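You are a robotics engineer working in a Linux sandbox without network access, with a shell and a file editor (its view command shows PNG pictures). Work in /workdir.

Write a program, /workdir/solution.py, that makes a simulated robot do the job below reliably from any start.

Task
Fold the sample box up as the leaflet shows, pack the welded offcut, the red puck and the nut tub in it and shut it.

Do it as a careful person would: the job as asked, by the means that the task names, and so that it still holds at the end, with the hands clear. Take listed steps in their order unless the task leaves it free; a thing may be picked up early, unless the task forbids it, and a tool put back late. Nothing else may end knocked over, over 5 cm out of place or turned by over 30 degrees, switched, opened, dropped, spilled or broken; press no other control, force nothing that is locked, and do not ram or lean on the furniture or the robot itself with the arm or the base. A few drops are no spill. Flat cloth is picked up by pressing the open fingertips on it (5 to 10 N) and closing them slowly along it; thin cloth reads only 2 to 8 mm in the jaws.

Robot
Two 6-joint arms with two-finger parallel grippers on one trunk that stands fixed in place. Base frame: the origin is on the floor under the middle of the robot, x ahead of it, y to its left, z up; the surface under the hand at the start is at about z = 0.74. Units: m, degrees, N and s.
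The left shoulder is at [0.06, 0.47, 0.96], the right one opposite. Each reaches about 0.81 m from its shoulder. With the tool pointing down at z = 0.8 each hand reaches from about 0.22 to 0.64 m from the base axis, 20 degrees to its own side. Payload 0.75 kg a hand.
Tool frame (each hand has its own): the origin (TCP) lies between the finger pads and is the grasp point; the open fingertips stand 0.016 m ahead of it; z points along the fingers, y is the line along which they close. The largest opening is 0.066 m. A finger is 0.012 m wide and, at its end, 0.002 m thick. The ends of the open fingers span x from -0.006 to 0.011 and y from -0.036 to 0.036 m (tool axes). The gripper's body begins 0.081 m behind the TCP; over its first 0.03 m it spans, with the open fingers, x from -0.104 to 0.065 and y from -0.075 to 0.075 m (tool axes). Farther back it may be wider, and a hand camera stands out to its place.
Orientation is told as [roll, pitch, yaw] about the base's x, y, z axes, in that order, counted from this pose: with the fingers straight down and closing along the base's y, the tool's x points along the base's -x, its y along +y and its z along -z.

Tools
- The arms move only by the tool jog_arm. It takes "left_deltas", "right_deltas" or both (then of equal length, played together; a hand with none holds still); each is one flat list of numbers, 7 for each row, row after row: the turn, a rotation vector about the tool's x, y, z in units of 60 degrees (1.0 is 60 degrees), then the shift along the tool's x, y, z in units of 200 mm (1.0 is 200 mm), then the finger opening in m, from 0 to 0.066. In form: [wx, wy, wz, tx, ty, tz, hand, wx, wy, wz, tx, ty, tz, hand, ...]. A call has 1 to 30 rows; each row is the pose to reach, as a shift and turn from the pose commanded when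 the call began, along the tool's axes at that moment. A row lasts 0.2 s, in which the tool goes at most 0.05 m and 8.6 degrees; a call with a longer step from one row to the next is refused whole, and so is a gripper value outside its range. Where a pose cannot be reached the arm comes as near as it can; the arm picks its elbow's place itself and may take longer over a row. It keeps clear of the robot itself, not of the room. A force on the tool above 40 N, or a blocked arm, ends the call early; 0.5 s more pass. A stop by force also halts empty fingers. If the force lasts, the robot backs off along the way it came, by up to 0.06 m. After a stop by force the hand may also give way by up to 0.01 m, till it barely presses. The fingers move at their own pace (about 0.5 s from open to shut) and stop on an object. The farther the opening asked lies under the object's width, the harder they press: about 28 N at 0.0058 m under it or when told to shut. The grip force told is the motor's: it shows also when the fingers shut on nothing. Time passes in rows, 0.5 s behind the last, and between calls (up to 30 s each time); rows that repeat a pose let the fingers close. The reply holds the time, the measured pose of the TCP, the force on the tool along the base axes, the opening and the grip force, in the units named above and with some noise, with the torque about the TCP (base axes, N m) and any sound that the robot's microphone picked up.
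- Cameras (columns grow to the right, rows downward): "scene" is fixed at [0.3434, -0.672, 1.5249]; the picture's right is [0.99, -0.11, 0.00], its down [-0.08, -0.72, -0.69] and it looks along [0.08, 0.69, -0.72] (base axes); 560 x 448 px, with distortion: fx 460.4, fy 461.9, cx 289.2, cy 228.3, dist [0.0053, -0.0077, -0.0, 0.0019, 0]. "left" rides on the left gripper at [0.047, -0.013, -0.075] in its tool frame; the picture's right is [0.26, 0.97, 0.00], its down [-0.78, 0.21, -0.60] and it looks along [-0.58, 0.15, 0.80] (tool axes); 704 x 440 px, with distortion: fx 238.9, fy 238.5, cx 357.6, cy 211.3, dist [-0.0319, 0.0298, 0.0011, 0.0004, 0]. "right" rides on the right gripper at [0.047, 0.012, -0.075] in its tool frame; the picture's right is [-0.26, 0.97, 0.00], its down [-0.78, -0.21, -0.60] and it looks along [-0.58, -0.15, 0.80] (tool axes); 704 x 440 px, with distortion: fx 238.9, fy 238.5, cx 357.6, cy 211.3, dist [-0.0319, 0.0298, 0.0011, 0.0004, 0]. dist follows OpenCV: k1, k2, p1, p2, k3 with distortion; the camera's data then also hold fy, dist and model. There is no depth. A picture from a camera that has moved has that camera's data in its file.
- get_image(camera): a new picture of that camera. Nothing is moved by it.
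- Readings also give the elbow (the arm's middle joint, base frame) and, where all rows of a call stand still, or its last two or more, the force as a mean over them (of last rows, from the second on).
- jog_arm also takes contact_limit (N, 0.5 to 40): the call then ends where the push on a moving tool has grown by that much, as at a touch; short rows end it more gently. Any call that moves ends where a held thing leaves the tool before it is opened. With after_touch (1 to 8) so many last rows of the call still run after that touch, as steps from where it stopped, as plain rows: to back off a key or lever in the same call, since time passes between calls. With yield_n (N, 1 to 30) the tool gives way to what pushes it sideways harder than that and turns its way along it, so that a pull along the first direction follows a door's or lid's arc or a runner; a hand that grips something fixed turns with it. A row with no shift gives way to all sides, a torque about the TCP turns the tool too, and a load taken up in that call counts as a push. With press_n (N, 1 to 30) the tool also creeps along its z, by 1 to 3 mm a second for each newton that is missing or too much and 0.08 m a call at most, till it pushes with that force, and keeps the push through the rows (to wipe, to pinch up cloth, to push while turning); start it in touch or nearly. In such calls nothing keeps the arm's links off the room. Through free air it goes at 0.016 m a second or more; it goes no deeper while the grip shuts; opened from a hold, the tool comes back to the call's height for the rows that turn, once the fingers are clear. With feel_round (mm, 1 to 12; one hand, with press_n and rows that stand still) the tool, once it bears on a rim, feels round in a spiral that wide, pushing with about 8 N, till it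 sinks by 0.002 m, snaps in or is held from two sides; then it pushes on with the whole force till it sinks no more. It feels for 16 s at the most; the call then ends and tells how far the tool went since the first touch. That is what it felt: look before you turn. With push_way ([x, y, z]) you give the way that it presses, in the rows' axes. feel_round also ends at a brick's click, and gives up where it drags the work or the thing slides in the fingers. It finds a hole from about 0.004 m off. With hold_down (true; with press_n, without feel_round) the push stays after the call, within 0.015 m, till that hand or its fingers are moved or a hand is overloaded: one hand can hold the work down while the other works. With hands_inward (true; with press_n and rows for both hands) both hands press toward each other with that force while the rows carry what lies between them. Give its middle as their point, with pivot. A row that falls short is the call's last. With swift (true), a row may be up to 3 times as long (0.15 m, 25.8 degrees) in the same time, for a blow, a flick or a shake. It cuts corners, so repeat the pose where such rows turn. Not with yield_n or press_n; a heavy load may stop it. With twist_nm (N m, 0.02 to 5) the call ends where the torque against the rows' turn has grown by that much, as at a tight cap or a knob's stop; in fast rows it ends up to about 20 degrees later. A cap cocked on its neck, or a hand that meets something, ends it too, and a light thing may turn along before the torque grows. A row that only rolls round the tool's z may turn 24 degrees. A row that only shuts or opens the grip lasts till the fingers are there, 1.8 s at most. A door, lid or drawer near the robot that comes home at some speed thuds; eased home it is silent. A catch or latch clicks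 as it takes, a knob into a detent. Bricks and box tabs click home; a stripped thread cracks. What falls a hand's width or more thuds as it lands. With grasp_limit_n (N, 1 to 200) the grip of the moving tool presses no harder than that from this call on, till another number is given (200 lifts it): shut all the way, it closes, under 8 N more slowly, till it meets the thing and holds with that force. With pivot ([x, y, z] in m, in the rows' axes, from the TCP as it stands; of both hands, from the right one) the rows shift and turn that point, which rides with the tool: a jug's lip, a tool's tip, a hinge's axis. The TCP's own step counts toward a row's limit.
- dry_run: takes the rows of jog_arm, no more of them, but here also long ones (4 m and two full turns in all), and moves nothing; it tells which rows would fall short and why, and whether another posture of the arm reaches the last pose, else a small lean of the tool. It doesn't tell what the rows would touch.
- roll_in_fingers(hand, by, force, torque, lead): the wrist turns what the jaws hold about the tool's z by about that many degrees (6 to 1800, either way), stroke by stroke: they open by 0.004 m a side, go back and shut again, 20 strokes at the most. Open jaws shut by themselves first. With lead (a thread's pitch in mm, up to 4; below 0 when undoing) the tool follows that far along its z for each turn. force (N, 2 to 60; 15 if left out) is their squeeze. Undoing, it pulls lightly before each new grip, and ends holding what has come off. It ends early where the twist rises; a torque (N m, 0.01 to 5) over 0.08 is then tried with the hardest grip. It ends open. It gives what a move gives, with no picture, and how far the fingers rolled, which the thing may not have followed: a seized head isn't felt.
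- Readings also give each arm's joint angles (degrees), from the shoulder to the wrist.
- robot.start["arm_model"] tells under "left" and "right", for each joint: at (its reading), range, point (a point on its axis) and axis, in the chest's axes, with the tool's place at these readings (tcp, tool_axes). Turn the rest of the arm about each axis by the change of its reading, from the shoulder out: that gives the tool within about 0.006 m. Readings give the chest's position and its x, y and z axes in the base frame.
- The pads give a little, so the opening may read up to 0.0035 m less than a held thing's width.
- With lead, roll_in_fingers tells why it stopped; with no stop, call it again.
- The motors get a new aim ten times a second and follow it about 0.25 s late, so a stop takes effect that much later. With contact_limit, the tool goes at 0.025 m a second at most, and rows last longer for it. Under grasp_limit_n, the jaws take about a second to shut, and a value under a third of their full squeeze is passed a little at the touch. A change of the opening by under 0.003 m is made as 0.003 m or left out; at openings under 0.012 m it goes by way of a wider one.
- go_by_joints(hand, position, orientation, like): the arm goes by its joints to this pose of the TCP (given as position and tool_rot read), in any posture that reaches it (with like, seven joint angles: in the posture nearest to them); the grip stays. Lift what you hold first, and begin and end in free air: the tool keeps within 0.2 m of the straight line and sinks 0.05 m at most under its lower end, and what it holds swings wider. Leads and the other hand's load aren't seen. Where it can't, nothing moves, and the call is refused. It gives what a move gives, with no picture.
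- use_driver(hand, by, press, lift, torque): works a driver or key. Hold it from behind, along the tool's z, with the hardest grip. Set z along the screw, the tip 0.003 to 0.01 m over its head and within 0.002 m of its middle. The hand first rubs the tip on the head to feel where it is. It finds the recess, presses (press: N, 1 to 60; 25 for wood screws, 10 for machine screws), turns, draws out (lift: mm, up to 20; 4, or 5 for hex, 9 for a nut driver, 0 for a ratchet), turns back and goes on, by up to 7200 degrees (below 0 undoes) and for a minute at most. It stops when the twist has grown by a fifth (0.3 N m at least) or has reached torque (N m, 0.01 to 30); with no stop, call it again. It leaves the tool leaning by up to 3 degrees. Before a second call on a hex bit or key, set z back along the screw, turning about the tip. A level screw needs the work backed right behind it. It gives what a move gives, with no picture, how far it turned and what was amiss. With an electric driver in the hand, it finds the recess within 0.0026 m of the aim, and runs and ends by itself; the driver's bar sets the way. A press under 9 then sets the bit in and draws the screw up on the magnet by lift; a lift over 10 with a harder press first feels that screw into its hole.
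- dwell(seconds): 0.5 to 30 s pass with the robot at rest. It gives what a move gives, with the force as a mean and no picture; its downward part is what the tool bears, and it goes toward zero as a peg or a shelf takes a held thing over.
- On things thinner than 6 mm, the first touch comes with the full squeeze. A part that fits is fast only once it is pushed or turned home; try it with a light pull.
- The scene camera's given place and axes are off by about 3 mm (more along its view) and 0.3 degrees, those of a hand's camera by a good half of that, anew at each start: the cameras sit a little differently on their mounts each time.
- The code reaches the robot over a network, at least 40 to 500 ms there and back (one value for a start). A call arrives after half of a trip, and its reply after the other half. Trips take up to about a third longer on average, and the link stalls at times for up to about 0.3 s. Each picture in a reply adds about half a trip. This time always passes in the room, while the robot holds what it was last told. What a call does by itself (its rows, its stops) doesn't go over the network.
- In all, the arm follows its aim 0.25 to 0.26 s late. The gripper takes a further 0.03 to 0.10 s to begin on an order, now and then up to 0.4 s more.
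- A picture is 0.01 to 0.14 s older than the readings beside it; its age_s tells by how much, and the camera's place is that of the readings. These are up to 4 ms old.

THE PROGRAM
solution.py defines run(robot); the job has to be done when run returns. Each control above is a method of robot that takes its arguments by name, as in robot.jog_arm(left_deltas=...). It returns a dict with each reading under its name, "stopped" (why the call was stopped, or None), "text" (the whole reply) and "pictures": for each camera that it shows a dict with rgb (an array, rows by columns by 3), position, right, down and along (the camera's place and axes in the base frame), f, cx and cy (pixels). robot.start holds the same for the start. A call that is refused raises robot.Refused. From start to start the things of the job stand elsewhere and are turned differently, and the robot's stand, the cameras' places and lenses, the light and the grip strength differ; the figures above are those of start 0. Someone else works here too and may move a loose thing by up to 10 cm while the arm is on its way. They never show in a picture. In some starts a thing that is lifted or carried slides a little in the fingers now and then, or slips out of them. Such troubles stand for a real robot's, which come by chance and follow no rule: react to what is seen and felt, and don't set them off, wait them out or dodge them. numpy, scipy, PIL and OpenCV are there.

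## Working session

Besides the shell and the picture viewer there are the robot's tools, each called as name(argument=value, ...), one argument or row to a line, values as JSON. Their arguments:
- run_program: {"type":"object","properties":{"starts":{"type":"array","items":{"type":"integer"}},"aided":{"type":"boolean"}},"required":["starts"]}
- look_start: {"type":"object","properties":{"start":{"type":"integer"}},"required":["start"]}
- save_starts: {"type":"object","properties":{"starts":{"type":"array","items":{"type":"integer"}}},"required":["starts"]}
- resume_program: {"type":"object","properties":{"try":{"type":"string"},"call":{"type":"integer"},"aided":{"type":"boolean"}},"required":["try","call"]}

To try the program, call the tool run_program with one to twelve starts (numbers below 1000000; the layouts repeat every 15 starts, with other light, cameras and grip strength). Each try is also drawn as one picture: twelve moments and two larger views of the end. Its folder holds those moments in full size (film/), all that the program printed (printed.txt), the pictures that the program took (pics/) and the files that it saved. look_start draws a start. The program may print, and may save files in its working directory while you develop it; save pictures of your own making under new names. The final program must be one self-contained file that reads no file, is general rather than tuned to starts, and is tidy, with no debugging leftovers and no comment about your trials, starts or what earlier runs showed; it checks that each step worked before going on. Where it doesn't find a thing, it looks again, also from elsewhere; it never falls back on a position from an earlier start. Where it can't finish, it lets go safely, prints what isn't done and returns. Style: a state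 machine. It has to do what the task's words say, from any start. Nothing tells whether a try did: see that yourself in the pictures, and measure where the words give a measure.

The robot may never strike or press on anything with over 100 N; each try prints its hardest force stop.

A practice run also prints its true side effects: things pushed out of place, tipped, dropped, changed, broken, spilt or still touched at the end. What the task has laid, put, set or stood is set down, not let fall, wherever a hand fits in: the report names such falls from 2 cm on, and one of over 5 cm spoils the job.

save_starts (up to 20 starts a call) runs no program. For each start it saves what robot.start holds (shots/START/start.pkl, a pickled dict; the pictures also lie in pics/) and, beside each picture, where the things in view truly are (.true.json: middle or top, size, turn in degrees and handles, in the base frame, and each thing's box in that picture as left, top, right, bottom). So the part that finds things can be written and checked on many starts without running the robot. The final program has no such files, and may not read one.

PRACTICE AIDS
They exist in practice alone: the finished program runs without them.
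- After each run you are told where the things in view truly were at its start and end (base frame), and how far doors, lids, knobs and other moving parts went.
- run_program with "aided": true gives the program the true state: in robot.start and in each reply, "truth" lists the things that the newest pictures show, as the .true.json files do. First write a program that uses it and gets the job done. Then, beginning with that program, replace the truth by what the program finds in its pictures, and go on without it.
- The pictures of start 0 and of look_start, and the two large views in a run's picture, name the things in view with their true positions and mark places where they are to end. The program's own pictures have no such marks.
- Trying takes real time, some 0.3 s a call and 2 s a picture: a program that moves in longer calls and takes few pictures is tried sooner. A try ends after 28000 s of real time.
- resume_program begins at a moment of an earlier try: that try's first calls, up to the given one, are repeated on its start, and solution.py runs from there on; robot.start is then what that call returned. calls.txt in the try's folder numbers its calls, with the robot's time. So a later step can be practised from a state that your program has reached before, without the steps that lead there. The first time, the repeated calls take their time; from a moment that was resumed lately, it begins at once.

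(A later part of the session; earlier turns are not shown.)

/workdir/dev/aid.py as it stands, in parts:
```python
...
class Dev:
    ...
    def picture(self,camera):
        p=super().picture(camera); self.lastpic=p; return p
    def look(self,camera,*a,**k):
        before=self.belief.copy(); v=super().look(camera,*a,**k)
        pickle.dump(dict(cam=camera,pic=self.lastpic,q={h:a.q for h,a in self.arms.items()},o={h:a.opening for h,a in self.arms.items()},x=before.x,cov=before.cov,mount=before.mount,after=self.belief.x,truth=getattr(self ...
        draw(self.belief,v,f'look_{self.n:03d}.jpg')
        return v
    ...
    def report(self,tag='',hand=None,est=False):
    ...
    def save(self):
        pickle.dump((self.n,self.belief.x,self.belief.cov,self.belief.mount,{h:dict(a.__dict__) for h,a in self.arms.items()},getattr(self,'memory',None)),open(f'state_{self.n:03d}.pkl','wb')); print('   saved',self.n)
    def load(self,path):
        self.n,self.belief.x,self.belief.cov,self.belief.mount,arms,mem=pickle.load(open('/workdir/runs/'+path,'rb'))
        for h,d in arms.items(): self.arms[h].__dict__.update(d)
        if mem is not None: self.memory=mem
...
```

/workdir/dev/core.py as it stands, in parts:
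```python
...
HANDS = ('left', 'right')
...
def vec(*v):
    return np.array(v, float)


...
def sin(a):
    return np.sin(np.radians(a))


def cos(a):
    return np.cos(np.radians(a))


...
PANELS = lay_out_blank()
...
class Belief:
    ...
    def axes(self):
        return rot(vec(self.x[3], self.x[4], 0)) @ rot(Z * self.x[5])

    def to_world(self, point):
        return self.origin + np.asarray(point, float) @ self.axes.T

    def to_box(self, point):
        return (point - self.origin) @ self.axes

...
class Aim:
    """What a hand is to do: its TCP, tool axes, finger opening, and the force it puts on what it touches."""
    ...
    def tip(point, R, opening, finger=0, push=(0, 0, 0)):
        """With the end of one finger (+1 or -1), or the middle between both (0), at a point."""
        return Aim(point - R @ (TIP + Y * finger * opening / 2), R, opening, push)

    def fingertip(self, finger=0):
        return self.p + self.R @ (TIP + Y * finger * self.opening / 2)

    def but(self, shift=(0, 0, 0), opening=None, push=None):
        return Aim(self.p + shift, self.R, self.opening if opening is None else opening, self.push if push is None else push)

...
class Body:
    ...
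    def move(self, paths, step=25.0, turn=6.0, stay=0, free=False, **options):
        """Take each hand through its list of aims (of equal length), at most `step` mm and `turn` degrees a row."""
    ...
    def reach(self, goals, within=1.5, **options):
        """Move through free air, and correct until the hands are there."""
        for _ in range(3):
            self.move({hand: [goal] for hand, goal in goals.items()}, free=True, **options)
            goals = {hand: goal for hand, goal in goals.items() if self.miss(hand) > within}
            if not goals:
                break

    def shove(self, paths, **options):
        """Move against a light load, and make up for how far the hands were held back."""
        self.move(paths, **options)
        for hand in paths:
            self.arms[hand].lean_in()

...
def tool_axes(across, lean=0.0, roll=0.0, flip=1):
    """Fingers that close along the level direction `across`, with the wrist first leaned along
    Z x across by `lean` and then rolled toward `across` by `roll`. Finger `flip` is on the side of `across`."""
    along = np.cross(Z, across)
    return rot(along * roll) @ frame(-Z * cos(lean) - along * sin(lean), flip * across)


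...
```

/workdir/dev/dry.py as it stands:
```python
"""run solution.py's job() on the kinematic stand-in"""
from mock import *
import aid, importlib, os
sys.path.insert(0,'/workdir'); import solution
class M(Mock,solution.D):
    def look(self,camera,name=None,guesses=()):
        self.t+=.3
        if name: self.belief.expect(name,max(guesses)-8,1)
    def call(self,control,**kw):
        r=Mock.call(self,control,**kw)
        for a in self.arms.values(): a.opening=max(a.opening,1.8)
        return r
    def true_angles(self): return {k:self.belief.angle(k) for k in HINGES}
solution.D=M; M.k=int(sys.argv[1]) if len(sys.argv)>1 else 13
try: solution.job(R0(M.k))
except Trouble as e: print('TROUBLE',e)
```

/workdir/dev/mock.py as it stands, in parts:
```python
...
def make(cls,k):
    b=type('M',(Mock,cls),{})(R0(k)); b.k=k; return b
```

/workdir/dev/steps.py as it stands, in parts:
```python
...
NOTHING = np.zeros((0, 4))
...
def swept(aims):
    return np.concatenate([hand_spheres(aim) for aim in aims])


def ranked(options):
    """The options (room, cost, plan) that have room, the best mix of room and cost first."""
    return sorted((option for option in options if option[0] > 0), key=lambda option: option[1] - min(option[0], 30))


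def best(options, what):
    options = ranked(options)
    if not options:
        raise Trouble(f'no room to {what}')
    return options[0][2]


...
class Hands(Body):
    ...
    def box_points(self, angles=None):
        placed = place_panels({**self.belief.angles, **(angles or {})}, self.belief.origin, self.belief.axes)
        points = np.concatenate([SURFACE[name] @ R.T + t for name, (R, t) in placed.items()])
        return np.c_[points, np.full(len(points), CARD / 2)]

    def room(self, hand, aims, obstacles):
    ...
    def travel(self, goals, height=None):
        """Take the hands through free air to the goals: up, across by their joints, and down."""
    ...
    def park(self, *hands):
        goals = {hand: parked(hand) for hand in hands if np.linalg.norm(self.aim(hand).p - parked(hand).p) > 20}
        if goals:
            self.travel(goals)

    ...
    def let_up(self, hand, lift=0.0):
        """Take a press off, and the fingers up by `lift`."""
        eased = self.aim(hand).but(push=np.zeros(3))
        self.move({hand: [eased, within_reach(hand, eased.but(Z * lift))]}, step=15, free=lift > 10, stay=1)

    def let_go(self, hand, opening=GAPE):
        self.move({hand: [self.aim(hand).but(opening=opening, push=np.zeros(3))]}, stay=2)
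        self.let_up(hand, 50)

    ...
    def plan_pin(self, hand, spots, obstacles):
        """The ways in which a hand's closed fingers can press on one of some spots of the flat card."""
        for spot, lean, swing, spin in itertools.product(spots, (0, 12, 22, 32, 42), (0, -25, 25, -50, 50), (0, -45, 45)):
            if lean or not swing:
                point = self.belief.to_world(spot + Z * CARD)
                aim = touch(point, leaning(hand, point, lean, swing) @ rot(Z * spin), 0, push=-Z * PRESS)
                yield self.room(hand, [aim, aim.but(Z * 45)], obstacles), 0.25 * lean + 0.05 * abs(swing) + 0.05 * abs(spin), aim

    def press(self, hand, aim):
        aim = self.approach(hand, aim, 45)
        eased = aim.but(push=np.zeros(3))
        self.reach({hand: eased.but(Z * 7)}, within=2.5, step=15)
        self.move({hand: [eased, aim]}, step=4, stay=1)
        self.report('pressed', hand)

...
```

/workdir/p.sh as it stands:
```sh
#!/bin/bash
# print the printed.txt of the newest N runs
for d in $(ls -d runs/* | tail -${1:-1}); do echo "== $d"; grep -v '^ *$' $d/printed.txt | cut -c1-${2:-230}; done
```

```bash
cd /workdir
cat > dev/head.py <<'E'
import sys; sys.path.insert(0,'/workdir/dev')
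from aid import *
from steps import *
class D(Dev,Hands): pass
def run(robot):
    try: job(robot)
    except Trouble as e: print('TROUBLE',e)
    print(' '*3000)
FE,BE,SN,SF,WN,WF,FF,BF=('front ear',-1),('back ear',-1),('side',-1),('side',1),('wing',-1),('wing',1),('front ear',1),('back ear',1)
E
cat dev/head.py > solution.py; cat >> solution.py <<'E'
def dirn(a): return vec(0,-cos(a),sin(a))
def strip_point(front,over,r):
    """outer face of the inner wall, r from its crease"""
    top=min(over/2+10,90) if over>20 else over
    p=PANELS['front'].pivot+37.2*dirn(front)+6.7*dirn(front+top)+r*dirn(front+over)
    return p+dirn(front+over-90)*3.5
def job(robot):
    b=D(robot); b.load('041_start13/state_256.pkl'); B=b.belief
    hand,lean,flip='right',-10,1
    def aim(p,roll,opening=0): return Aim.tip(B.to_world(p),tool_axes(B.axes@-Y,lean,roll,flip),opening,-flip)
    def path(): 
        return ([aim(strip_point(a,0,26)+Z*(1 if a<10 else 0),40) for a in (9,20,35,50,65,80,90)],
                [aim(strip_point(90,o,26),r,op) for o,r,op in ((15,40,0),(30,40,0),(45,38,0),(60,35,10),(75,30,25),(90,25,40),(105,20,44))])
    best_=None
    for lean in (-30,-20,-10,0,10,20,30):
        for flip in (1,-1):
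            r=b.room(hand,sum(path(),[]),NOTHING); c=0.3*abs(lean)-min(r,30)
            if best_ is None or c<best_[0]: best_=(c,lean,flip,r)
    print(best_); _,lean,flip,_=best_
    opts=list(b.plan_pin('left',[vec(0,15,0),vec(0,30,0),vec(-35,15,0),vec(35,15,0)],np.r_[b.box_points(),swept(sum(path(),[]))]))
    pin=best(opts,'pin'); print(ranked(opts)[0][:2],B.to_box(pin.fingertip()),pin.R[:,2]@B.axes*10)
    b.park(hand); b.press('left',pin)
    s=aim(vec(0,-152,8),40)
    b.travel({hand:s.but(Z*40)}); b.look(hand); s=aim(vec(0,-152,8),40); b.reach({hand:s},within=2,step=15); b.save()
    p1,p2=path()
    for part in (p1[:2],p1[2:5],p1[5:]):
        b.shove({hand:part},step=10); b.report('up',HANDS)
    b.save()
    for a in p2:
        b.shove({hand:[a]},step=8); b.report('over',HANDS)
    b.picture('left'); b.picture('right'); b.picture('scene'); b.save()
E
cd dev; python3 dry.py
```

```text
(-30.0, 0, -1, np.float64(30.24017682949001))
(np.float64(35.20390491555335), 7.75) [-35.  15.   5.] [ 2.8 -2.4 -9.3]
  t 18 n 262
  t 23 n 265
  t 31 n 272
```

resume_program(
  try="041_start13",
  call=256,
  aided=true,
)

```text
start 13: the program ran to its end; ended at 496 s after 23 calls; force stops 0; side effects: labbox is still touched; labbox inner is still touched; picture: runs/042_start13/film.png
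truly, at the start (base frame, m): sample box middle [0.418, -0.005, 0.741], turned -11.0 degrees; welded offcut middle [0.452, -0.307, 0.751], turned 140.0 degrees; sample box inside top [0.418, -0.003, 0.743], turned -11.0 degrees; red puck middle [0.405, -0.23, 0.75], turned -86.0 degrees; nut tub middle [0.454, 0.294, 0.753], turned -41.0 degrees; sample box left back ear middle [0.333, 0.091, 0.741], turned to 0.0 degrees (shut 90.0, open 0.0); sample box left lid wing middle [0.357, 0.163, 0.741], turned to 0.0 degrees (shut 90.0, open 0.0); sample box left side middle [0.317, 0.015, 0.741], turned to 0.0 degrees (shut 90.0, open 0.0); sample box back wall middle [0.433, 0.071, 0.741], turned to -0.0 degrees (shut 90.0, open 0.0); sample box inner wall middle [0.394, -0.124, 0.741], turned to 0.0 degrees (shut 90.0, open 0.0); sample box lid middle [0.447, 0.142, 0.741], turned to -0.0 degrees (shut 90.0, open 0.0); sample box wall top middle [0.398, -0.103, 0.741], turned to -0.0 degrees (shut 90.0, open 0.0); sample box front wall middle [0.402, -0.081, 0.741], turned to -0.0 degrees (shut 90.0, open 0.0); sample box lid flap middle [0.461, 0.209, 0.741], turned to 0.0 degrees (shut 90.0, open 0.0); sample box left front ear middle [0.302, -0.062, 0.741], turned to 0.0 degrees (shut 90.0, open 0.0); sample box right front ear middle [0.503, -0.102, 0.741], turned to -0.0 degrees (shut 90.0, open 0.0)
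truly, at the end (base frame, m): sample box middle [0.413, -0.016, 0.741], turned -13.0 degrees; welded offcut middle [0.452, -0.307, 0.751], turned 140.0 degrees; sample box inside top [0.413, -0.014, 0.743], turned -13.0 degrees; red puck middle [0.405, -0.23, 0.75], turned -86.0 degrees; nut tub middle [0.454, 0.294, 0.753], turned -41.0 degrees; sample box wall top middle [0.403, -0.061, 0.779], turned to 57.1 degrees (shut 90.0, open 0.0); sample box inner wall middle [0.407, -0.041, 0.782], turned to 11.7 degrees (shut 90.0, open 0.0); sample box front wall middle [0.401, -0.069, 0.76], turned to 103.8 degrees (shut 90.0, open 0.0); sample box left side middle [0.323, 0.005, 0.758], turned to 63.7 degrees (shut 90.0, open 0.0); sample box back wall middle [0.43, 0.06, 0.741], turned to 0.0 degrees (shut 90.0, open 0.0); sample box left front ear middle [0.327, -0.034, 0.764], turned to 143.1 degrees (shut 90.0, open 0.0); sample box left back ear middle [0.34, 0.08, 0.758], turned to 0.2 degrees (shut 90.0, open 0.0); sample box right front ear middle [0.482, -0.07, 0.764], turned to 143.5 degrees (shut 90.0, open 0.0); sample box right side middle [0.503, -0.036, 0.758], turned to 64.6 degrees (shut 90.0, open 0.0); sample box lid middle [0.446, 0.131, 0.742], turned to -0.0 degrees (shut 90.0, open 0.0); sample box right back ear middle [0.52, 0.039, 0.758], turned to -1.0 degrees (shut 90.0, open 0.0)
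truly, parts that move: sample box left back ear turns from 90 (shut) to 0 (open) degrees: 0 at the start, -14.1 to 0.6 on the way, 0.2 at the end; sample box left lid wing turns from 90 (shut) to 0 (open) degrees: 0 at the start, 0 to 8.9 on the way, 8.9 at the end; sample box left side turns from 90 (shut) to 0 (open) degrees: 0 at the start, 0 to 141.3 on the way, 63.7 at the end; sample box back wall turns from 90 (shut) to 0 (open) degrees: -0 at the start, -0.1 to 0.6 on the way, 0 at the end; sample box inner wall turns from 90 (shut) to 0 (open) degrees: 0 at the start, -0.6 to 12.6 on the way, 11.7 at the end; sample box lid turns from 90 (shut) to 0 (open) degrees: -0 at the start, -0.1 to 0.1 on the way, -0 at the end; sample box wall top turns from 90 (shut) to 0 (open) degrees: -0 at the start, -0.8 to 57.1 on the way, 57.1 at the end; sample box front wall turns from 90 (shut) to 0 (open) degrees: -0 at the start, -0 to 104.8 on the way, 103.8 at the end
```

```bash
cd /workdir; ./p.sh; ls runs/042*/pics | tail -8; cat dev/mont.py
```

```text
== runs/042_start13
(-30.0, 0, -1, np.float64(30.24017682949001))
(np.float64(35.20390491555335), 7.75) [-35.  15.   5.] [ 2.8 -2.4 -9.3]
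[263] pressed: front=9 S+=73 FE+=75 S-=74 FE-=74 W-=9 box[412 -19 741 -14] |l e[-2  2 -1] o0.0 F[ 1 -1 12]
   saved 266
[267] up: front=14 |l e[-3  2 -1] o0.0 F[ 2 -1 14] |r e[ 1 -7 -7] o0.0 F[-2 -7 -7]
[268] up: front=56 top=8 inner=7 |l e[-2  4 -1] o0.0 F[ 2 -1 15] |r e[3 1 3] o0.0 F[ 2 -2 -3]
[269] up: front=80 S+=70 FE+=86 S-=70 FE-=86 |l e[-2  4 -1] o0.0 F[ 2 -1 14] |r e[-1  1  2] o0.0 F[ -6 -10   4]
   saved 269
[270] over: front=87 FE+=88 FE-=88 |l e[-2  4 -1] o0.0 F[ 2 -1 14] |r e[-2  0  0] o0.0 F[ -6 -11   4]
[271] over: front=93 FE+=98 FE-=97 |l e[-2  4 -1] o0.0 F[ 2 -1 15] |r e[ 0 -1  0] o0.0 F[ -6 -12   5]
[272] over: front=97 FE+=113 FE-=112 |l e[-2  4 -1] o0.0 F[ 1  0 15] |r e[ 2 -1  0] o0.0 F[ -6 -14   5]
[273] over: front=101 top=15 inner=12 FE+=127 S-=67 FE-=126 |l e[-2  4 -1] o0.0 F[ 3 -1 16] |r e[2 3 5] o10.2 F[ -5 -11   6]
[274] over: front=104 top=22 S+=67 FE+=138 FE-=136 |l e[-2  4 -1] o0.0 F[ 2 -1 15] |r e[0 3 5] o25.7 F[ -4 -10   8]
[275] over: top=42 S-=64 |l e[-2  4 -1] o0.0 F[ 2 -1 14] |r e[-1  4  2] o40.9 F[-4 -7  9]
[276] over: top=57 FE+=143 FE-=143 |l e[-2  4 -1] o0.0 F[ 2 -1 14] |r e[-1  4  5] o45.0 F[-2 -4 11]
   saved 279
314_right.json
314_right.png
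326_left.json
326_left.png
327_right.json
327_right.png
328_scene.json
328_scene.png
import sys,cv2,numpy as np
out=sys.argv[1]; cols=int(sys.argv[2]); sc=float(sys.argv[3]); fs=sys.argv[4:]
ims=[]
for f in fs:
    im=cv2.imread(f); im=cv2.resize(im,None,fx=sc,fy=sc,interpolation=cv2.INTER_AREA if sc<1 else cv2.INTER_CUBIC)
    cv2.putText(im,f.split('/')[-1][:-4],(5,16),0,0.5,(0,255,255),1); ims.append(im)
H=max(i.shape[0] for i in ims);W=max(i.shape[1] for i in ims)
ims=[cv2.copyMakeBorder(i,0,H-i.shape[0],0,W-i.shape[1],0) for i in ims]
while len(ims)%cols: ims.append(ims[0]*0)
cv2.imwrite(out,np.vstack([np.hstack(ims[i:i+cols]) for i in range(0,len(ims),cols)]))
```

```bash
cd /workdir; python3 dev/mont.py v/m.png 2 0.9 runs/042*/pics/326_left.png runs/042*/pics/327_right.png
```

```text
(no output)
```

View /workdir/v/m.png

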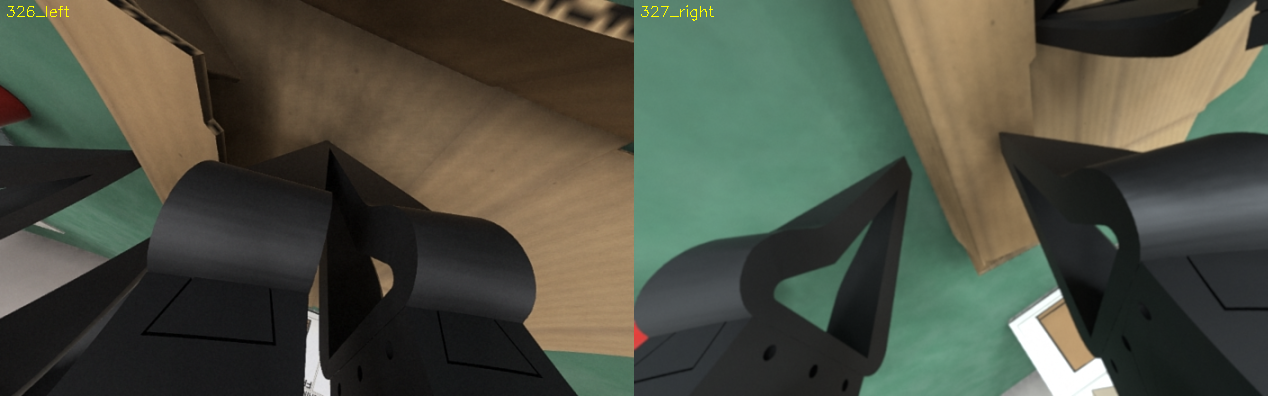

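```bash
cd /workdir
cat dev/head.py > solution.py; cat >> solution.py <<'E'
def job(robot):
    b=D(robot); b.load('042_start13/state_279.pkl'); B=b.belief
    hand,lean,flip='right',0,-1
    B.x[:2]+=[0.5,2]
    def aim(u,z,roll,opening=0,push=0): return Aim.tip(B.to_world(vec(0,-59.2-u,z)),tool_axes(B.axes@-Y,lean,roll,flip),opening,-flip,-Z*push)
    b.arms[hand].lead*=0.5
    b.shove({hand:[aim(-27,40,20,40)]},step=4); b.report('back',hand)
    b.shove({hand:[aim(-24,37,18,36)]},step=4); b.report('back',hand)
    b.let_up('left',60); b.park('left'); b.report('free',hand)
    for a in ((-24,32,14,33),(-23,26,10,30),(-22,20,5,29),(-22,13,0,28),(-22,7,0,28)):
        b.shove({hand:[aim(*a)]},step=4); b.report('down',hand)
    b.picture('right'); b.picture('scene'); b.save()
    b.move({hand:[aim(-4,7,0,0)]},stay=4,grasp_limit_n=200); b.report('shut',hand); print(b.last['text'][-200:])
    b.picture('right'); b.save()
E
cd dev; python3 dry.py 2>&1 | tail -3
```

```text
    b.move({hand:[aim(-4,7,0,0)]},stay=4,grasp_limit_n=200); b.report('shut',hand); print(b.last['text'][-200:])
                                                                                          ^^^^^^
AttributeError: 'M' object has no attribute 'last'
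```

resume_program(
  try="042_start13",
  call=279,
  aided=true,
)

```text
start 13: the program ran to its end; ended at 508 s after 8 calls; force stops 1, the hardest at 40 N; side effects: labbox inner is still touched; picture: runs/043_start13/film.png
truly, at the start (base frame, m): sample box middle [0.418, -0.005, 0.741], turned -11.0 degrees; welded offcut middle [0.452, -0.307, 0.751], turned 140.0 degrees; sample box inside top [0.418, -0.003, 0.743], turned -11.0 degrees; red puck middle [0.405, -0.23, 0.75], turned -86.0 degrees; nut tub middle [0.454, 0.294, 0.753], turned -41.0 degrees; sample box left back ear middle [0.333, 0.091, 0.741], turned to 0.0 degrees (shut 90.0, open 0.0); sample box left lid wing middle [0.357, 0.163, 0.741], turned to 0.0 degrees (shut 90.0, open 0.0); sample box left side middle [0.317, 0.015, 0.741], turned to 0.0 degrees (shut 90.0, open 0.0); sample box back wall middle [0.433, 0.071, 0.741], turned to -0.0 degrees (shut 90.0, open 0.0); sample box inner wall middle [0.394, -0.124, 0.741], turned to 0.0 degrees (shut 90.0, open 0.0); sample box lid middle [0.447, 0.142, 0.741], turned to -0.0 degrees (shut 90.0, open 0.0); sample box wall top middle [0.398, -0.103, 0.741], turned to -0.0 degrees (shut 90.0, open 0.0); sample box front wall middle [0.402, -0.081, 0.741], turned to -0.0 degrees (shut 90.0, open 0.0); sample box lid flap middle [0.461, 0.209, 0.741], turned to 0.0 degrees (shut 90.0, open 0.0); sample box left front ear middle [0.302, -0.062, 0.741], turned to 0.0 degrees (shut 90.0, open 0.0); sample box right front ear middle [0.503, -0.102, 0.741], turned to -0.0 degrees (shut 90.0, open 0.0)
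truly, at the end (base frame, m): sample box middle [0.413, -0.016, 0.741], turned -13.0 degrees; welded offcut middle [0.452, -0.307, 0.751], turned 140.0 degrees; sample box inside top [0.413, -0.014, 0.743], turned -13.0 degrees; red puck middle [0.405, -0.23, 0.75], turned -86.0 degrees; nut tub middle [0.454, 0.294, 0.753], turned -41.0 degrees; sample box wall top middle [0.402, -0.063, 0.779], turned to 65.3 degrees (shut 90.0, open 0.0); sample box inner wall middle [0.407, -0.042, 0.781], turned to 9.5 degrees (shut 90.0, open 0.0); sample box front wall middle [0.401, -0.07, 0.76], turned to 101.4 degrees (shut 90.0, open 0.0); sample box right front ear middle [0.482, -0.068, 0.762], turned to 153.6 degrees (shut 90.0, open 0.0); sample box left front ear middle [0.327, -0.034, 0.763], turned to 147.3 degrees (shut 90.0, open 0.0); sample box right side middle [0.5, -0.035, 0.76], turned to 75.2 degrees (shut 90.0, open 0.0); sample box left side middle [0.324, 0.005, 0.759], turned to 66.7 degrees (shut 90.0, open 0.0); sample box back wall middle [0.43, 0.06, 0.742], turned to 0.0 degrees (shut 90.0, open 0.0); sample box left back ear middle [0.341, 0.08, 0.758], turned to 0.2 degrees (shut 90.0, open 0.0); sample box lid middle [0.446, 0.131, 0.742], turned to -0.0 degrees (shut 90.0, open 0.0); sample box right lid wing middle [0.537, 0.113, 0.743], turned to 8.0 degrees (shut 90.0, open 0.0)
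truly, parts that move: sample box left back ear turns from 90 (shut) to 0 (open) degrees: 0 at the start, 0 to 0.2 on the way, 0.2 at the end; sample box left lid wing turns from 90 (shut) to 0 (open) degrees: 0 at the start, 0 to 8.9 on the way, 8.9 at the end; sample box left side turns from 90 (shut) to 0 (open) degrees: 0 at the start, 0 to 73.9 on the way, 66.7 at the end; sample box back wall turns from 90 (shut) to 0 (open) degrees: -0 at the start, -0.1 to -0 on the way, 0 at the end; sample box inner wall turns from 90 (shut) to 0 (open) degrees: 0 at the start, -0.6 to 12.6 on the way, 9.5 at the end; sample box lid turns from 90 (shut) to 0 (open) degrees: -0 at the start, -0 to -0 on the way, -0 at the end; sample box wall top turns from 90 (shut) to 0 (open) degrees: -0 at the start, -0.8 to 65.3 on the way, 65.3 at the end; sample box front wall turns from 90 (shut) to 0 (open) degrees: -0 at the start, -0 to 104.8 on the way, 101.4 at the end
```

```bash
cd /workdir; ./p.sh; ls runs/043*/pics | grep png
```

```text
== runs/043_start13
[280] back: front=98 top=56 inner=9 S+=63 FE+=132 S-=62 FE-=131 box[413 -16 741 -13] |r e[-1  3  7] o40.6 F[ 6 13  0]
[281] back: front=101 S+=68 FE+=142 FE-=139 |r e[-1  7  7] o36.7 F[-4 -6 13]
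[283] free: top=60 FE+=145 FE-=142 |r e[-1  7  6] o36.6 F[-2 -2 11]
[284] down: top=63 S+=72 FE+=148 S-=66 |r e[-1  7 10] o34.0 F[-4 -2 15]
[285] down: S+=74 FE+=152 FE-=147 |r e[-1  8 16] o31.0 F[-6 -8 21]
[286] down: top=65 |r e[-1  9 21] o30.6 F[-10 -11  26]
   !! 287 stopped in row 2 (right hand): the force on the tool passed its limit at 40 N (the readings are from after the stop); the commanded pose is now the me
TROUBLE stopped in row 2 (right hand): the force on the tool passed its limit at 40 N (the readings are from after the stop); the commanded pose is now the measured one
330_scene.png
```

```bash
cd /workdir
cat dev/head.py > solution.py; cat >> solution.py <<'E'
def dirn(a): return vec(0,-cos(a),sin(a))
def strip(front,top,inner,r,off=0):
    """point r beyond the inner crease, `off` from the middle of the card toward its outer face"""
    d=front+top+inner
    return PANELS['front'].pivot+37.2*dirn(front)+6.7*dirn(front+top)+r*dirn(d)+off*dirn(d-90)
def job(robot):
    b=D(robot); b.load('041_start13/state_256.pkl'); B=b.belief
    hand,lean,flip='right',-10,1
    def aim(p,roll,opening,finger): return Aim.tip(B.to_world(p),tool_axes(B.axes@-Y,lean,roll,flip),opening,finger*flip)
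    def at(u,z): return vec(0,-59.2-u,z)
    def path(): 
        lift=[aim(at(92,6),44,24,1),aim(at(69,5),44,24,1)]+[aim(strip(f,0,0,35,1.5)-dirn(40)*deep,44,24,1) for f,deep in ((15,13),(25,14),(35,20),(42,28))]+[aim(strip(46,0,0,5),44,12,0)]
        key=[aim(strip(f,t,i,5),90-(f+t+i),0,0) for f,t,i in ((46,0,0),(42,8,15),(38,12,40),(35,12,60),(32,12,84))]
        back=[aim(strip(f,t,i,5),90-(f+t+i),0,0) for f,t,i in ((55,8,62),(76,4,46),(55,0,42),(38,0,42))]
        over=[aim(strip(f,t,i,27,off),r,o,-1) for f,t,i,off,r,o in ((36,0,40,12,35,0),(55,5,58,4,35,0),(75,9,72,4,32,10),(87,12,82,3,25,38),(87,30,86,3,18,36))]
        die=[aim(at(u,z),r,o,-1) for u,z,r,o in ((-24,26,12,32),(-23,19,6,30),(-22,12,0,29),(-22,7,0,28))]
        return lift,key,back,over,die
    best_=None
    for lean in range(-40,41,10):
        for flip in (1,-1):
            r=b.room(hand,sum(path(),[]),NOTHING); c=0.3*abs(lean)-min(r,30)
            if best_ is None or c<best_[0]: best_=(c,lean,flip,r)
    print(best_); _,lean,flip,_=best_
    opts=list(b.plan_pin('left',[vec(x,y,0) for x in (0,-40,40) for y in (15,35,50)],np.r_[b.box_points(),swept(sum(path(),[]))]))
    pin=best(opts,'pin'); print(ranked(opts)[0][:2],B.to_box(pin.fingertip()),pin.R[:,2]@B.axes*10)
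    b.park(hand); b.press('left',pin)
    b.travel({hand:path()[0][0].but(Z*40)}); b.look(hand); b.reach({hand:path()[0][0]},within=2,step=15); b.save()
    lift,key,back,over,die=path()
    for part in (lift[1:3],lift[3:5],lift[5:]):
        b.shove({hand:part},step=10); b.report('lift',hand)
    b.move({hand:key[:1]},stay=2); b.report('pinch',hand)
    for part in (key[1:3],key[3:],back[:2],back[2:]):
        b.shove({hand:part},step=10,stay=1); b.report('key',HANDS)
    b.let_go(hand,26); b.report('free',hand); b.save()
    b.travel({hand:over[0].but(Z*30)}); b.reach({hand:over[0]})
    for a in over[1:]+die:
        b.shove({hand:[a]},step=8); b.report('over',hand)
    b.picture('left'); b.picture('right'); b.save()
    b.move({hand:[aim(at(-3.5,7),0,0,0)]},stay=4,grasp_limit_n=200); b.report('shut',HANDS)
    b.picture('left'); b.picture('right'); b.save()
E
cd dev; python3 dry.py 2>&1 | tail
```

```text
(np.float64(3.509689171102366), 10, 1, np.float64(-0.5096891711023659))
(np.float64(5.657595163724892), 14.0) [-40.   50.    6.5] [ 3.  -6.  -7.4]
  t 22 n 263
TROUBLE the right hand cannot reach [ 387. -118.  790.]
```

```bash
cd /workdir/dev; cat > m4.py <<'E'
from mock import *
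from steps import *
import aid
b=make(type('H',(aid.Dev,Hands),{}),13); b.load('041_start13/state_256.pkl'); B=b.belief
def dirn(a): return vec(0,-cos(a),sin(a))
def strip(front,top,inner,r,off=0):
    d=front+top+inner
    return PANELS['front'].pivot+37.2*dirn(front)+6.7*dirn(front+top)+r*dirn(d)+off*dirn(d-90)
def at(u,z): return vec(0,-59.2-u,z)
for end in (120,128):
  print('end',end)
  for yaw in (-40,-25,-10,5,20):
    row=''
    for x,y in ((380,-20),(380,-60),(380,-100),(420,-20),(420,-60),(420,-100),(460,-60),(460,-100)):
        B.x[[0,1,5]]=x,y,yaw; res=[]
        for lean in range(-40,41,10):
          for flip in (1,-1):
            def aim(p,roll,opening,finger): return Aim.tip(B.to_world(p),tool_axes(B.axes@-Y,lean,roll,flip),opening,finger*flip)
            P=[aim(strip(32,12,end-44,5),90-end,0,0),aim(at(92,6),44,24,1),aim(strip(76,4,46,5),126-end+90-126,0,0),aim(at(-22,7),0,28,-1),aim(strip(87,12,82,27,3),25,38,-1)]
            res.append((min(b.room('right',P,NOTHING),30)-0.2*abs(lean),lean,flip,P))
        r,lean,flip,P=max(res,key=lambda t:t[0])
        o=max(x[0] for x in b.plan_pin('left',[vec(x,y,0) for x in (0,-45,45) for y in (25,50)],np.r_[b.box_points(),swept(P)]))
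        row+=f' {x},{y}: {r+0.2*abs(lean):3.0f}/{o:3.0f} l{lean}f{flip} |'
    print(yaw,row)
E
python3 m4.py
```

```text
end 120
-40  380,-20:  -1/ 13 l-30f-1 | 380,-60:  12/ 34 l30f-1 | 380,-100:  17/ 29 l30f-1 | 420,-20:  -1/ 30 l0f-1 | 420,-60:  -4/ 20 l20f1 | 420,-100:  11/ 24 l20f-1 | 460,-60:  -0/ 24 l10f-1 | 460,-100:   4/ -0 l-30f1 |
-25  380,-20:  -1/ 36 l20f1 | 380,-60:   9/ 29 l10f-1 | 380,-100:  23/ 28 l10f-1 | 420,-20:  -0/ 27 l0f1 | 420,-60:  -1/ 28 l20f1 | 420,-100:   9/ 26 l10f-1 | 460,-60:  -5/ 29 l0f1 | 460,-100:   1/ 19 l0f1 |
-10  380,-20:  -2/ 23 l0f-1 | 380,-60:  15/ 20 l0f-1 | 380,-100:  28/ 20 l0f-1 | 420,-20:  -1/ 28 l0f-1 | 420,-60:  11/ 28 l-10f-1 | 420,-100:  17/ 22 l0f-1 | 460,-60:  -3/ 29 l0f1 | 460,-100:  14/ 22 l-10f-1 |
5  380,-20:  12/ 23 l-10f-1 | 380,-60:  27/ 26 l-10f-1 | 380,-100:  30/ 23 l0f-1 | 420,-20:  13/ 29 l-20f-1 | 420,-60:  18/ 24 l-10f-1 | 420,-100:  30/ 25 l-10f-1 | 460,-60:  18/ 21 l-20f-1 | 460,-100:  21/ 21 l-10f-1 |
20  380,-20:  23/ 29 l-20f-1 | 380,-60:  30/ 24 l-10f-1 | 380,-100:  30/ 21 l0f-1 | 420,-20:  22/ 34 l-20f-1 | 420,-60:  30/ 29 l-20f-1 | 420,-100:  30/ 25 l-10f-1 | 460,-60:  26/ 24 l-20f-1 | 460,-100:  30/ 19 l-20f-1 |
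end 128
-40  380,-20:  -3/ 11 l0f-1 | 380,-60:  -2/ 31 l30f1 | 380,-100:  10/ 29 l30f-1 | 420,-20: -11/ 36 l40f-1 | 420,-60:  -8/ -2 l0f1 | 420,-100:  -5/ 16 l20f1 | 460,-60:  -1/  7 l-40f1 | 460,-100:  -1/ 13 l20f1 |
-25  380,-20:  -2/ -5 l0f1 | 380,-60:  -1/ 11 l10f1 | 380,-100:   9/ 19 l10f-1 | 420,-20:  -6/  6 l-20f1 | 420,-60:  -1/ -0 l-10f1 | 420,-100:  -1/  5 l0f-1 | 460,-60:  -3/  0 l-30f1 | 460,-100:  -5/  4 l0f1 |
-10  380,-20:  -1/ -0 l0f-1 | 380,-60:  -1/  4 l0f-1 | 380,-100:  16/  9 l0f-1 | 420,-20:  -3/ 12 l-10f1 | 420,-60:  -4/ -0 l0f1 | 420,-100:  13/  9 l-10f-1 | 460,-60:  -7/  6 l-10f1 | 460,-100:  -2/  4 l0f1 |
5  380,-20:  -0/ 27 l-10f1 | 380,-60:  16/ 13 l-10f-1 | 380,-100:  29/ 11 l-10f-1 | 420,-20:  -1/ 29 l-20f-1 | 420,-60:   9/ 23 l-20f-1 | 420,-100:  20/  6 l-10f-1 | 460,-60:   6/ 14 l-20f-1 | 460,-100:  17/  2 l-20f-1 |
20  380,-20:  20/ 27 l-20f-1 | 380,-60:  23/ 24 l-10f-1 | 380,-100:  30/ 21 l-10f-1 | 420,-20:  12/ 28 l-20f-1 | 420,-60:  26/ 28 l-20f-1 | 420,-100:  30/ 18 l-20f-1 | 460,-60:  17/ 20 l-20f-1 | 460,-100:  29/  9 l-20f-1 |
```

```bash
cd /workdir; sed -i "s/    hand,lean,flip='right',-10,1/    hand,lean,flip='right',-10,1; b.carry(vec(405,-35,20)); b.save()/; s/(32,12,84))/(32,12,80))/" solution.py; cd dev; python3 dry.py 2>&1 | tail
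```

```text
  t 18 n 263
(np.float64(-16.707207088814016), -20, -1, np.float64(22.707207088814016))
(np.float64(30.928235405007754), 11.5) [40.  50.   5.8] [-0.5 -5.3 -8.5]
  t 35 n 269
  t 53 n 279
  t 66 n 289
  t 68 n 290
```

resume_program(
  try="041_start13",
  call=256,
  aided=true,
)

```text
start 13: the program ran to its end; ended at 528 s after 38 calls; force stops 1, the hardest at 40 N; side effects: labbox is still touched; labbox inner is still touched; picture: runs/044_start13/film.png
truly, at the start (base frame, m): sample box middle [0.418, -0.005, 0.741], turned -11.0 degrees; welded offcut middle [0.452, -0.307, 0.751], turned 140.0 degrees; sample box inside top [0.418, -0.003, 0.743], turned -11.0 degrees; red puck middle [0.405, -0.23, 0.75], turned -86.0 degrees; nut tub middle [0.454, 0.294, 0.753], turned -41.0 degrees; sample box left back ear middle [0.333, 0.091, 0.741], turned to 0.0 degrees (shut 90.0, open 0.0); sample box left lid wing middle [0.357, 0.163, 0.741], turned to 0.0 degrees (shut 90.0, open 0.0); sample box left side middle [0.317, 0.015, 0.741], turned to 0.0 degrees (shut 90.0, open 0.0); sample box back wall middle [0.433, 0.071, 0.741], turned to -0.0 degrees (shut 90.0, open 0.0); sample box inner wall middle [0.394, -0.124, 0.741], turned to 0.0 degrees (shut 90.0, open 0.0); sample box lid middle [0.447, 0.142, 0.741], turned to -0.0 degrees (shut 90.0, open 0.0); sample box wall top middle [0.398, -0.103, 0.741], turned to -0.0 degrees (shut 90.0, open 0.0); sample box front wall middle [0.402, -0.081, 0.741], turned to -0.0 degrees (shut 90.0, open 0.0); sample box lid flap middle [0.461, 0.209, 0.741], turned to 0.0 degrees (shut 90.0, open 0.0); sample box left front ear middle [0.302, -0.062, 0.741],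 turned to 0.0 degrees (shut 90.0, open 0.0); sample box right front ear middle [0.503, -0.102, 0.741], turned to -0.0 degrees (shut 90.0, open 0.0)
truly, at the end (base frame, m): sample box middle [0.403, -0.034, 0.741], turned 19.0 degrees; welded offcut middle [0.452, -0.307, 0.751], turned 140.0 degrees; sample box inside top [0.403, -0.033, 0.743], turned 19.0 degrees; red puck middle [0.405, -0.23, 0.75], turned -86.0 degrees; nut tub middle [0.454, 0.294, 0.753], turned -41.0 degrees; sample box inner wall middle [0.42, -0.083, 0.786], turned to 84.5 degrees (shut 90.0, open 0.0); sample box wall top middle [0.426, -0.1, 0.781], turned to 14.9 degrees (shut 90.0, open 0.0); sample box back wall middle [0.378, 0.039, 0.742], turned to 0.1 degrees (shut 90.0, open 0.0); sample box right back ear middle [0.463, 0.068, 0.759], turned to -1.0 degrees (shut 90.0, open 0.0); sample box front wall middle [0.425, -0.095, 0.759], turned to 73.7 degrees (shut 90.0, open 0.0); sample box right side middle [0.489, -0.004, 0.759], turned to 69.9 degrees (shut 90.0, open 0.0); sample box right front ear middle [0.487, -0.064, 0.767], turned to 90.2 degrees (shut 90.0, open 0.0); sample box left front ear middle [0.356, -0.108, 0.767], turned to 93.4 degrees (shut 90.0, open 0.0); sample box lid middle [0.354, 0.108, 0.742], turned to -0.0 degrees (shut 90.0, open 0.0); sample box right lid wing middle [0.441, 0.141, 0.744], turned to 8.0 degrees (shut 90.0, open 0.0); sample box left side middle [0.318, -0.064, 0.759], turned to 69.2 degrees (shut 90.0, open 0.0)
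truly, parts that move: sample box left back ear turns from 90 (shut) to 0 (open) degrees: 0 at the start, 0 to 0.4 on the way, 0.4 at the end; sample box left lid wing turns from 90 (shut) to 0 (open) degrees: 0 at the start, 0 to 8.9 on the way, 8.9 at the end; sample box left side turns from 90 (shut) to 0 (open) degrees: 0 at the start, 0 to 89.7 on the way, 69.2 at the end; sample box back wall turns from 90 (shut) to 0 (open) degrees: -0 at the start, -0.4 to 3.5 on the way, 0.1 at the end; sample box inner wall turns from 90 (shut) to 0 (open) degrees: 0 at the start, 0 to 86.7 on the way, 84.5 at the end; sample box lid turns from 90 (shut) to 0 (open) degrees: -0 at the start, -0 to 0.1 on the way, -0 at the end; sample box wall top turns from 90 (shut) to 0 (open) degrees: -0 at the start, -0 to 16.2 on the way, 14.9 at the end; sample box front wall turns from 90 (shut) to 0 (open) degrees: -0 at the start, -0 to 74.6 on the way, 73.7 at the end
```

```bash
cd /workdir; ./p.sh; ls runs/044*/pics | grep png
```

```text
== runs/044_start13
[261] pinched: front=9 S+=73 FE+=75 S-=90 FE-=74 W-=9 box[413 -20 742 -14] |r e[ 0 -1 -1] o1.8 F[ 5 18  0]
[265] carried: S+=73(77) S-=74 box[406 -36 742  20] |r e[2 0 4] o58.1 F[ 0  0 -9]
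   saved 265
(np.float64(-16.49269914949558), -20, -1, np.float64(22.49269914949558))
(np.float64(30.631022368566434), 11.5) [40.  50.   5.8] [-0.5 -5.3 -8.5]
[271] pressed: W+=8 |l e[-1  1 -1] o0.0 F[-1  2 12]
   saved 276
[277] lift: |r e[-3  0 -5] o24.2 F[ 11   1 -10]
[278] lift: front=25 |r e[-2 -4 -3] o24.4 F[ 3 -2 -8]
[279] lift: front=32 top=3 back=4 |r e[3 1 3] o12.6 F[-6 -2  5]
[280] pinch: front=35 inner=4 |r e[3 0 2] o1.8 F[-8 -2  5]
[281] key: front=44 top=15 inner=29 back=0 |l e[-1  2 -1] o0.0 F[ 1 -1 14] |r e[2 5 4] o1.9 F[-8 -5  2]
[282] key: front=34 inner=74 |l e[-2  2 -1] o0.0 F[ 0  0 14] |r e[1 2 1] o1.9 F[-7 -8  3]
[283] key: front=54 top=11 inner=59 S-=72 |l e[-2  2 -1] o0.0 F[ 1  0 15] |r e[  1 -11  -2] o1.8 F[-13 -14   3]
[284] key: front=36 top=5 inner=39 |l e[-2  2 -1] o0.0 F[ 2 -1 14] |r e[ 0  2 -1] o1.9 F[16  5 -6]
[286] free: front=27 |r e[-3  1 -3] o25.9 F[-1  0 -9]
   saved 286
[291] over: front=50 inner=48 |r e[ 3 -6  0] o0.0 F[ 4 -1 -6]
[292] over: front=75 top=11 inner=62 S+=70 FE+=83 S-=69 FE-=83 |r e[ 2 -2  2] o9.8 F[-10  -5   7]
[293] over: front=59 top=16 inner=87 FE+=76 FE-=78 |r e[ 3  1 15] o37.0 F[-20 -13  28]
   !! 294 stopped in row 2 (right hand): the force on the tool passed its limit at 40 N (the readings are from after the stop); the commanded pose is now the me
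TROUBLE stopped in row 2 (right hand): the force on the tool passed its limit at 40 N (the readings are from after the stop); the commanded pose is now the measured one
305_left.png
308_right.png
314_right.png
318_left.png
323_right.png
```

```bash
cd /workdir; cat dev/head.py > solution.py; cat >> solution.py <<'E'
def dirn(a): return vec(0,-cos(a),sin(a))
def strip(front,top,inner,r,off=0):
    """point r beyond the inner crease, `off` from the middle of the card toward its outer face"""
    d=front+top+inner
    return PANELS['front'].pivot+37.2*dirn(front)+6.7*dirn(front+top)+r*dirn(d)+off*dirn(d-90)
def job(robot):
    b=D(robot); b.load('044_start13/state_286.pkl'); B=b.belief
    hand,lean,flip='right',-20,-1
    def aim(p,roll,opening,finger): return Aim.tip(B.to_world(p),tool_axes(B.axes@-Y,lean,roll,flip),opening,finger*flip)
    def at(u,z): return vec(0,-59.2-u,z)
    over=[aim(strip(f,t,i,27,off),r,o,-1) for f,t,i,off,r,o in ((28,4,39,14,25,50),(50,6,50,5,25,50),(72,10,62,4,22,50),(86,13,76,3,18,50),(87,25,84,3,14,46))]
    die=[aim(at(u,z),r,o,-1) for u,z,r,o in ((-26,28,10,38),(-24,22,6,32),(-23,17,3,29),(-22,12,0,28),(-22,7,0,27))]
    b.travel({hand:over[0].but(Z*30)}); b.reach({hand:over[0]})
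    for a in over[1:]+die:
        b.shove({hand:[a]},step=8); b.report('over',hand); b.save()
    b.picture('left'); b.picture('right'); b.save()
    b.move({hand:[aim(at(-3.5,7),0,0,0)]},stay=4,grasp_limit_n=200); b.report('shut',HANDS)
    b.picture('left'); b.picture('right'); b.save()
E
cd dev; python3 dry.py 2>&1 | tail -3
```

```text
  t 14 n 297
  t 14 n 297
  t 16 n 298
```

resume_program(
  try="044_start13",
  call=286,
  aided=true,
)

```text
start 13: the program ran to its end; ended at 529 s after 8 calls; force stops 1, the hardest at 40 N; side effects: labbox is still touched; labbox inner is still touched; picture: runs/045_start13/film.png
truly, at the start (base frame, m): sample box middle [0.418, -0.005, 0.741], turned -11.0 degrees; welded offcut middle [0.452, -0.307, 0.751], turned 140.0 degrees; sample box inside top [0.418, -0.003, 0.743], turned -11.0 degrees; red puck middle [0.405, -0.23, 0.75], turned -86.0 degrees; nut tub middle [0.454, 0.294, 0.753], turned -41.0 degrees; sample box left back ear middle [0.333, 0.091, 0.741], turned to 0.0 degrees (shut 90.0, open 0.0); sample box left lid wing middle [0.357, 0.163, 0.741], turned to 0.0 degrees (shut 90.0, open 0.0); sample box left side middle [0.317, 0.015, 0.741], turned to 0.0 degrees (shut 90.0, open 0.0); sample box back wall middle [0.433, 0.071, 0.741], turned to -0.0 degrees (shut 90.0, open 0.0); sample box inner wall middle [0.394, -0.124, 0.741], turned to 0.0 degrees (shut 90.0, open 0.0); sample box lid middle [0.447, 0.142, 0.741], turned to -0.0 degrees (shut 90.0, open 0.0); sample box wall top middle [0.398, -0.103, 0.741], turned to -0.0 degrees (shut 90.0, open 0.0); sample box front wall middle [0.402, -0.081, 0.741], turned to -0.0 degrees (shut 90.0, open 0.0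); sample box lid flap middle [0.461, 0.209, 0.741], turned to 0.0 degrees (shut 90.0, open 0.0); sample box left front ear middle [0.302, -0.062, 0.741], turned to 0.0 degrees (shut 90.0, open 0.0); sample box right front ear middle [0.503, -0.102, 0.741], turned to -0.0 degrees (shut 90.0, open 0.0)
truly, at the end (base frame, m): sample box middle [0.403, -0.034, 0.741], turned 19.0 degrees; welded offcut middle [0.452, -0.307, 0.751], turned 140.0 degrees; sample box inside top [0.403, -0.033, 0.743], turned 19.0 degrees; red puck middle [0.405, -0.23, 0.75], turned -86.0 degrees; nut tub middle [0.454, 0.294, 0.753], turned -41.0 degrees; sample box wall top middle [0.422, -0.088, 0.782], turned to 9.1 degrees (shut 90.0, open 0.0); sample box inner wall middle [0.416, -0.07, 0.785], turned to 80.3 degrees (shut 90.0, open 0.0); sample box front wall middle [0.423, -0.089, 0.76], turned to 91.8 degrees (shut 90.0, open 0.0); sample box back wall middle [0.378, 0.039, 0.742], turned to 0.5 degrees (shut 90.0, open 0.0); sample box right back ear middle [0.463, 0.068, 0.759], turned to -1.0 degrees (shut 90.0, open 0.0); sample box right front ear middle [0.486, -0.063, 0.766], turned to 93.9 degrees (shut 90.0, open 0.0); sample box right side middle [0.488, -0.004, 0.759], turned to 70.5 degrees (shut 90.0, open 0.0); sample box left front ear middle [0.356, -0.108, 0.766], turned to 93.8 degrees (shut 90.0, open 0.0); sample box lid middle [0.354, 0.108, 0.742], turned to 0.0 degrees (shut 90.0, open 0.0); sample box right lid wing middle [0.441, 0.141, 0.744], turned to 8.0 degrees (shut 90.0, open 0.0); sample box left side middle [0.318, -0.064, 0.759], turned to 70.4 degrees (shut 90.0, open 0.0)
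truly, parts that move: sample box left back ear turns from 90 (shut) to 0 (open) degrees: 0 at the start, 0 to 0.4 on the way, 0.4 at the end; sample box left lid wing turns from 90 (shut) to 0 (open) degrees: 0 at the start, 0 to 8.9 on the way, 8.9 at the end; sample box left side turns from 90 (shut) to 0 (open) degrees: 0 at the start, 0 to 89.7 on the way, 70.4 at the end; sample box back wall turns from 90 (shut) to 0 (open) degrees: -0 at the start, -0.4 to 3.5 on the way, 0.5 at the end; sample box inner wall turns from 90 (shut) to 0 (open) degrees: 0 at the start, 0 to 83 on the way, 80.3 at the end; sample box lid turns from 90 (shut) to 0 (open) degrees: -0 at the start, -0 to 0.1 on the way, 0 at the end; sample box wall top turns from 90 (shut) to 0 (open) degrees: -0 at the start, -0 to 15.3 on the way, 9.1 at the end; sample box front wall turns from 90 (shut) to 0 (open) degrees: -0 at the start, -0 to 91.8 on the way, 91.8 at the end
```

```bash
cd /workdir; ./p.sh | grep -v saved; ls runs/045*/pics | grep png
```

```text
== runs/045_start13
[290] over: front=45 top=6 inner=44 S+=72 FE+=76 W+=8 FE-=74 box[403 -34 742  19] |r e[ 2 -5  0] o49.7 F[ 0 -2 -8]
[291] over: front=69 top=10 inner=57 FE+=81 FE-=80 |r e[ 2 -3  1] o49.6 F[-10  -6   4]
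[292] over: front=89 inner=64 FE+=90 S-=69 FE-=90 |r e[2 1 5] o49.9 F[-8 -6  6]
[293] over: front=91 top=6 inner=83 FE+=92 FE-=92 |r e[3 1 7] o46.8 F[-12  -9  14]
   !! 294 stopped in row 2 (right hand): the force on the tool passed its limit at 40 N (the readings are from after the stop); the commanded pose is now the me
TROUBLE stopped in row 2 (right hand): the force on the tool passed its limit at 40 N (the readings are from after the stop); the commanded pose is now the measured onels: cannot access 'runs/045*/pics': No such file or directory
```

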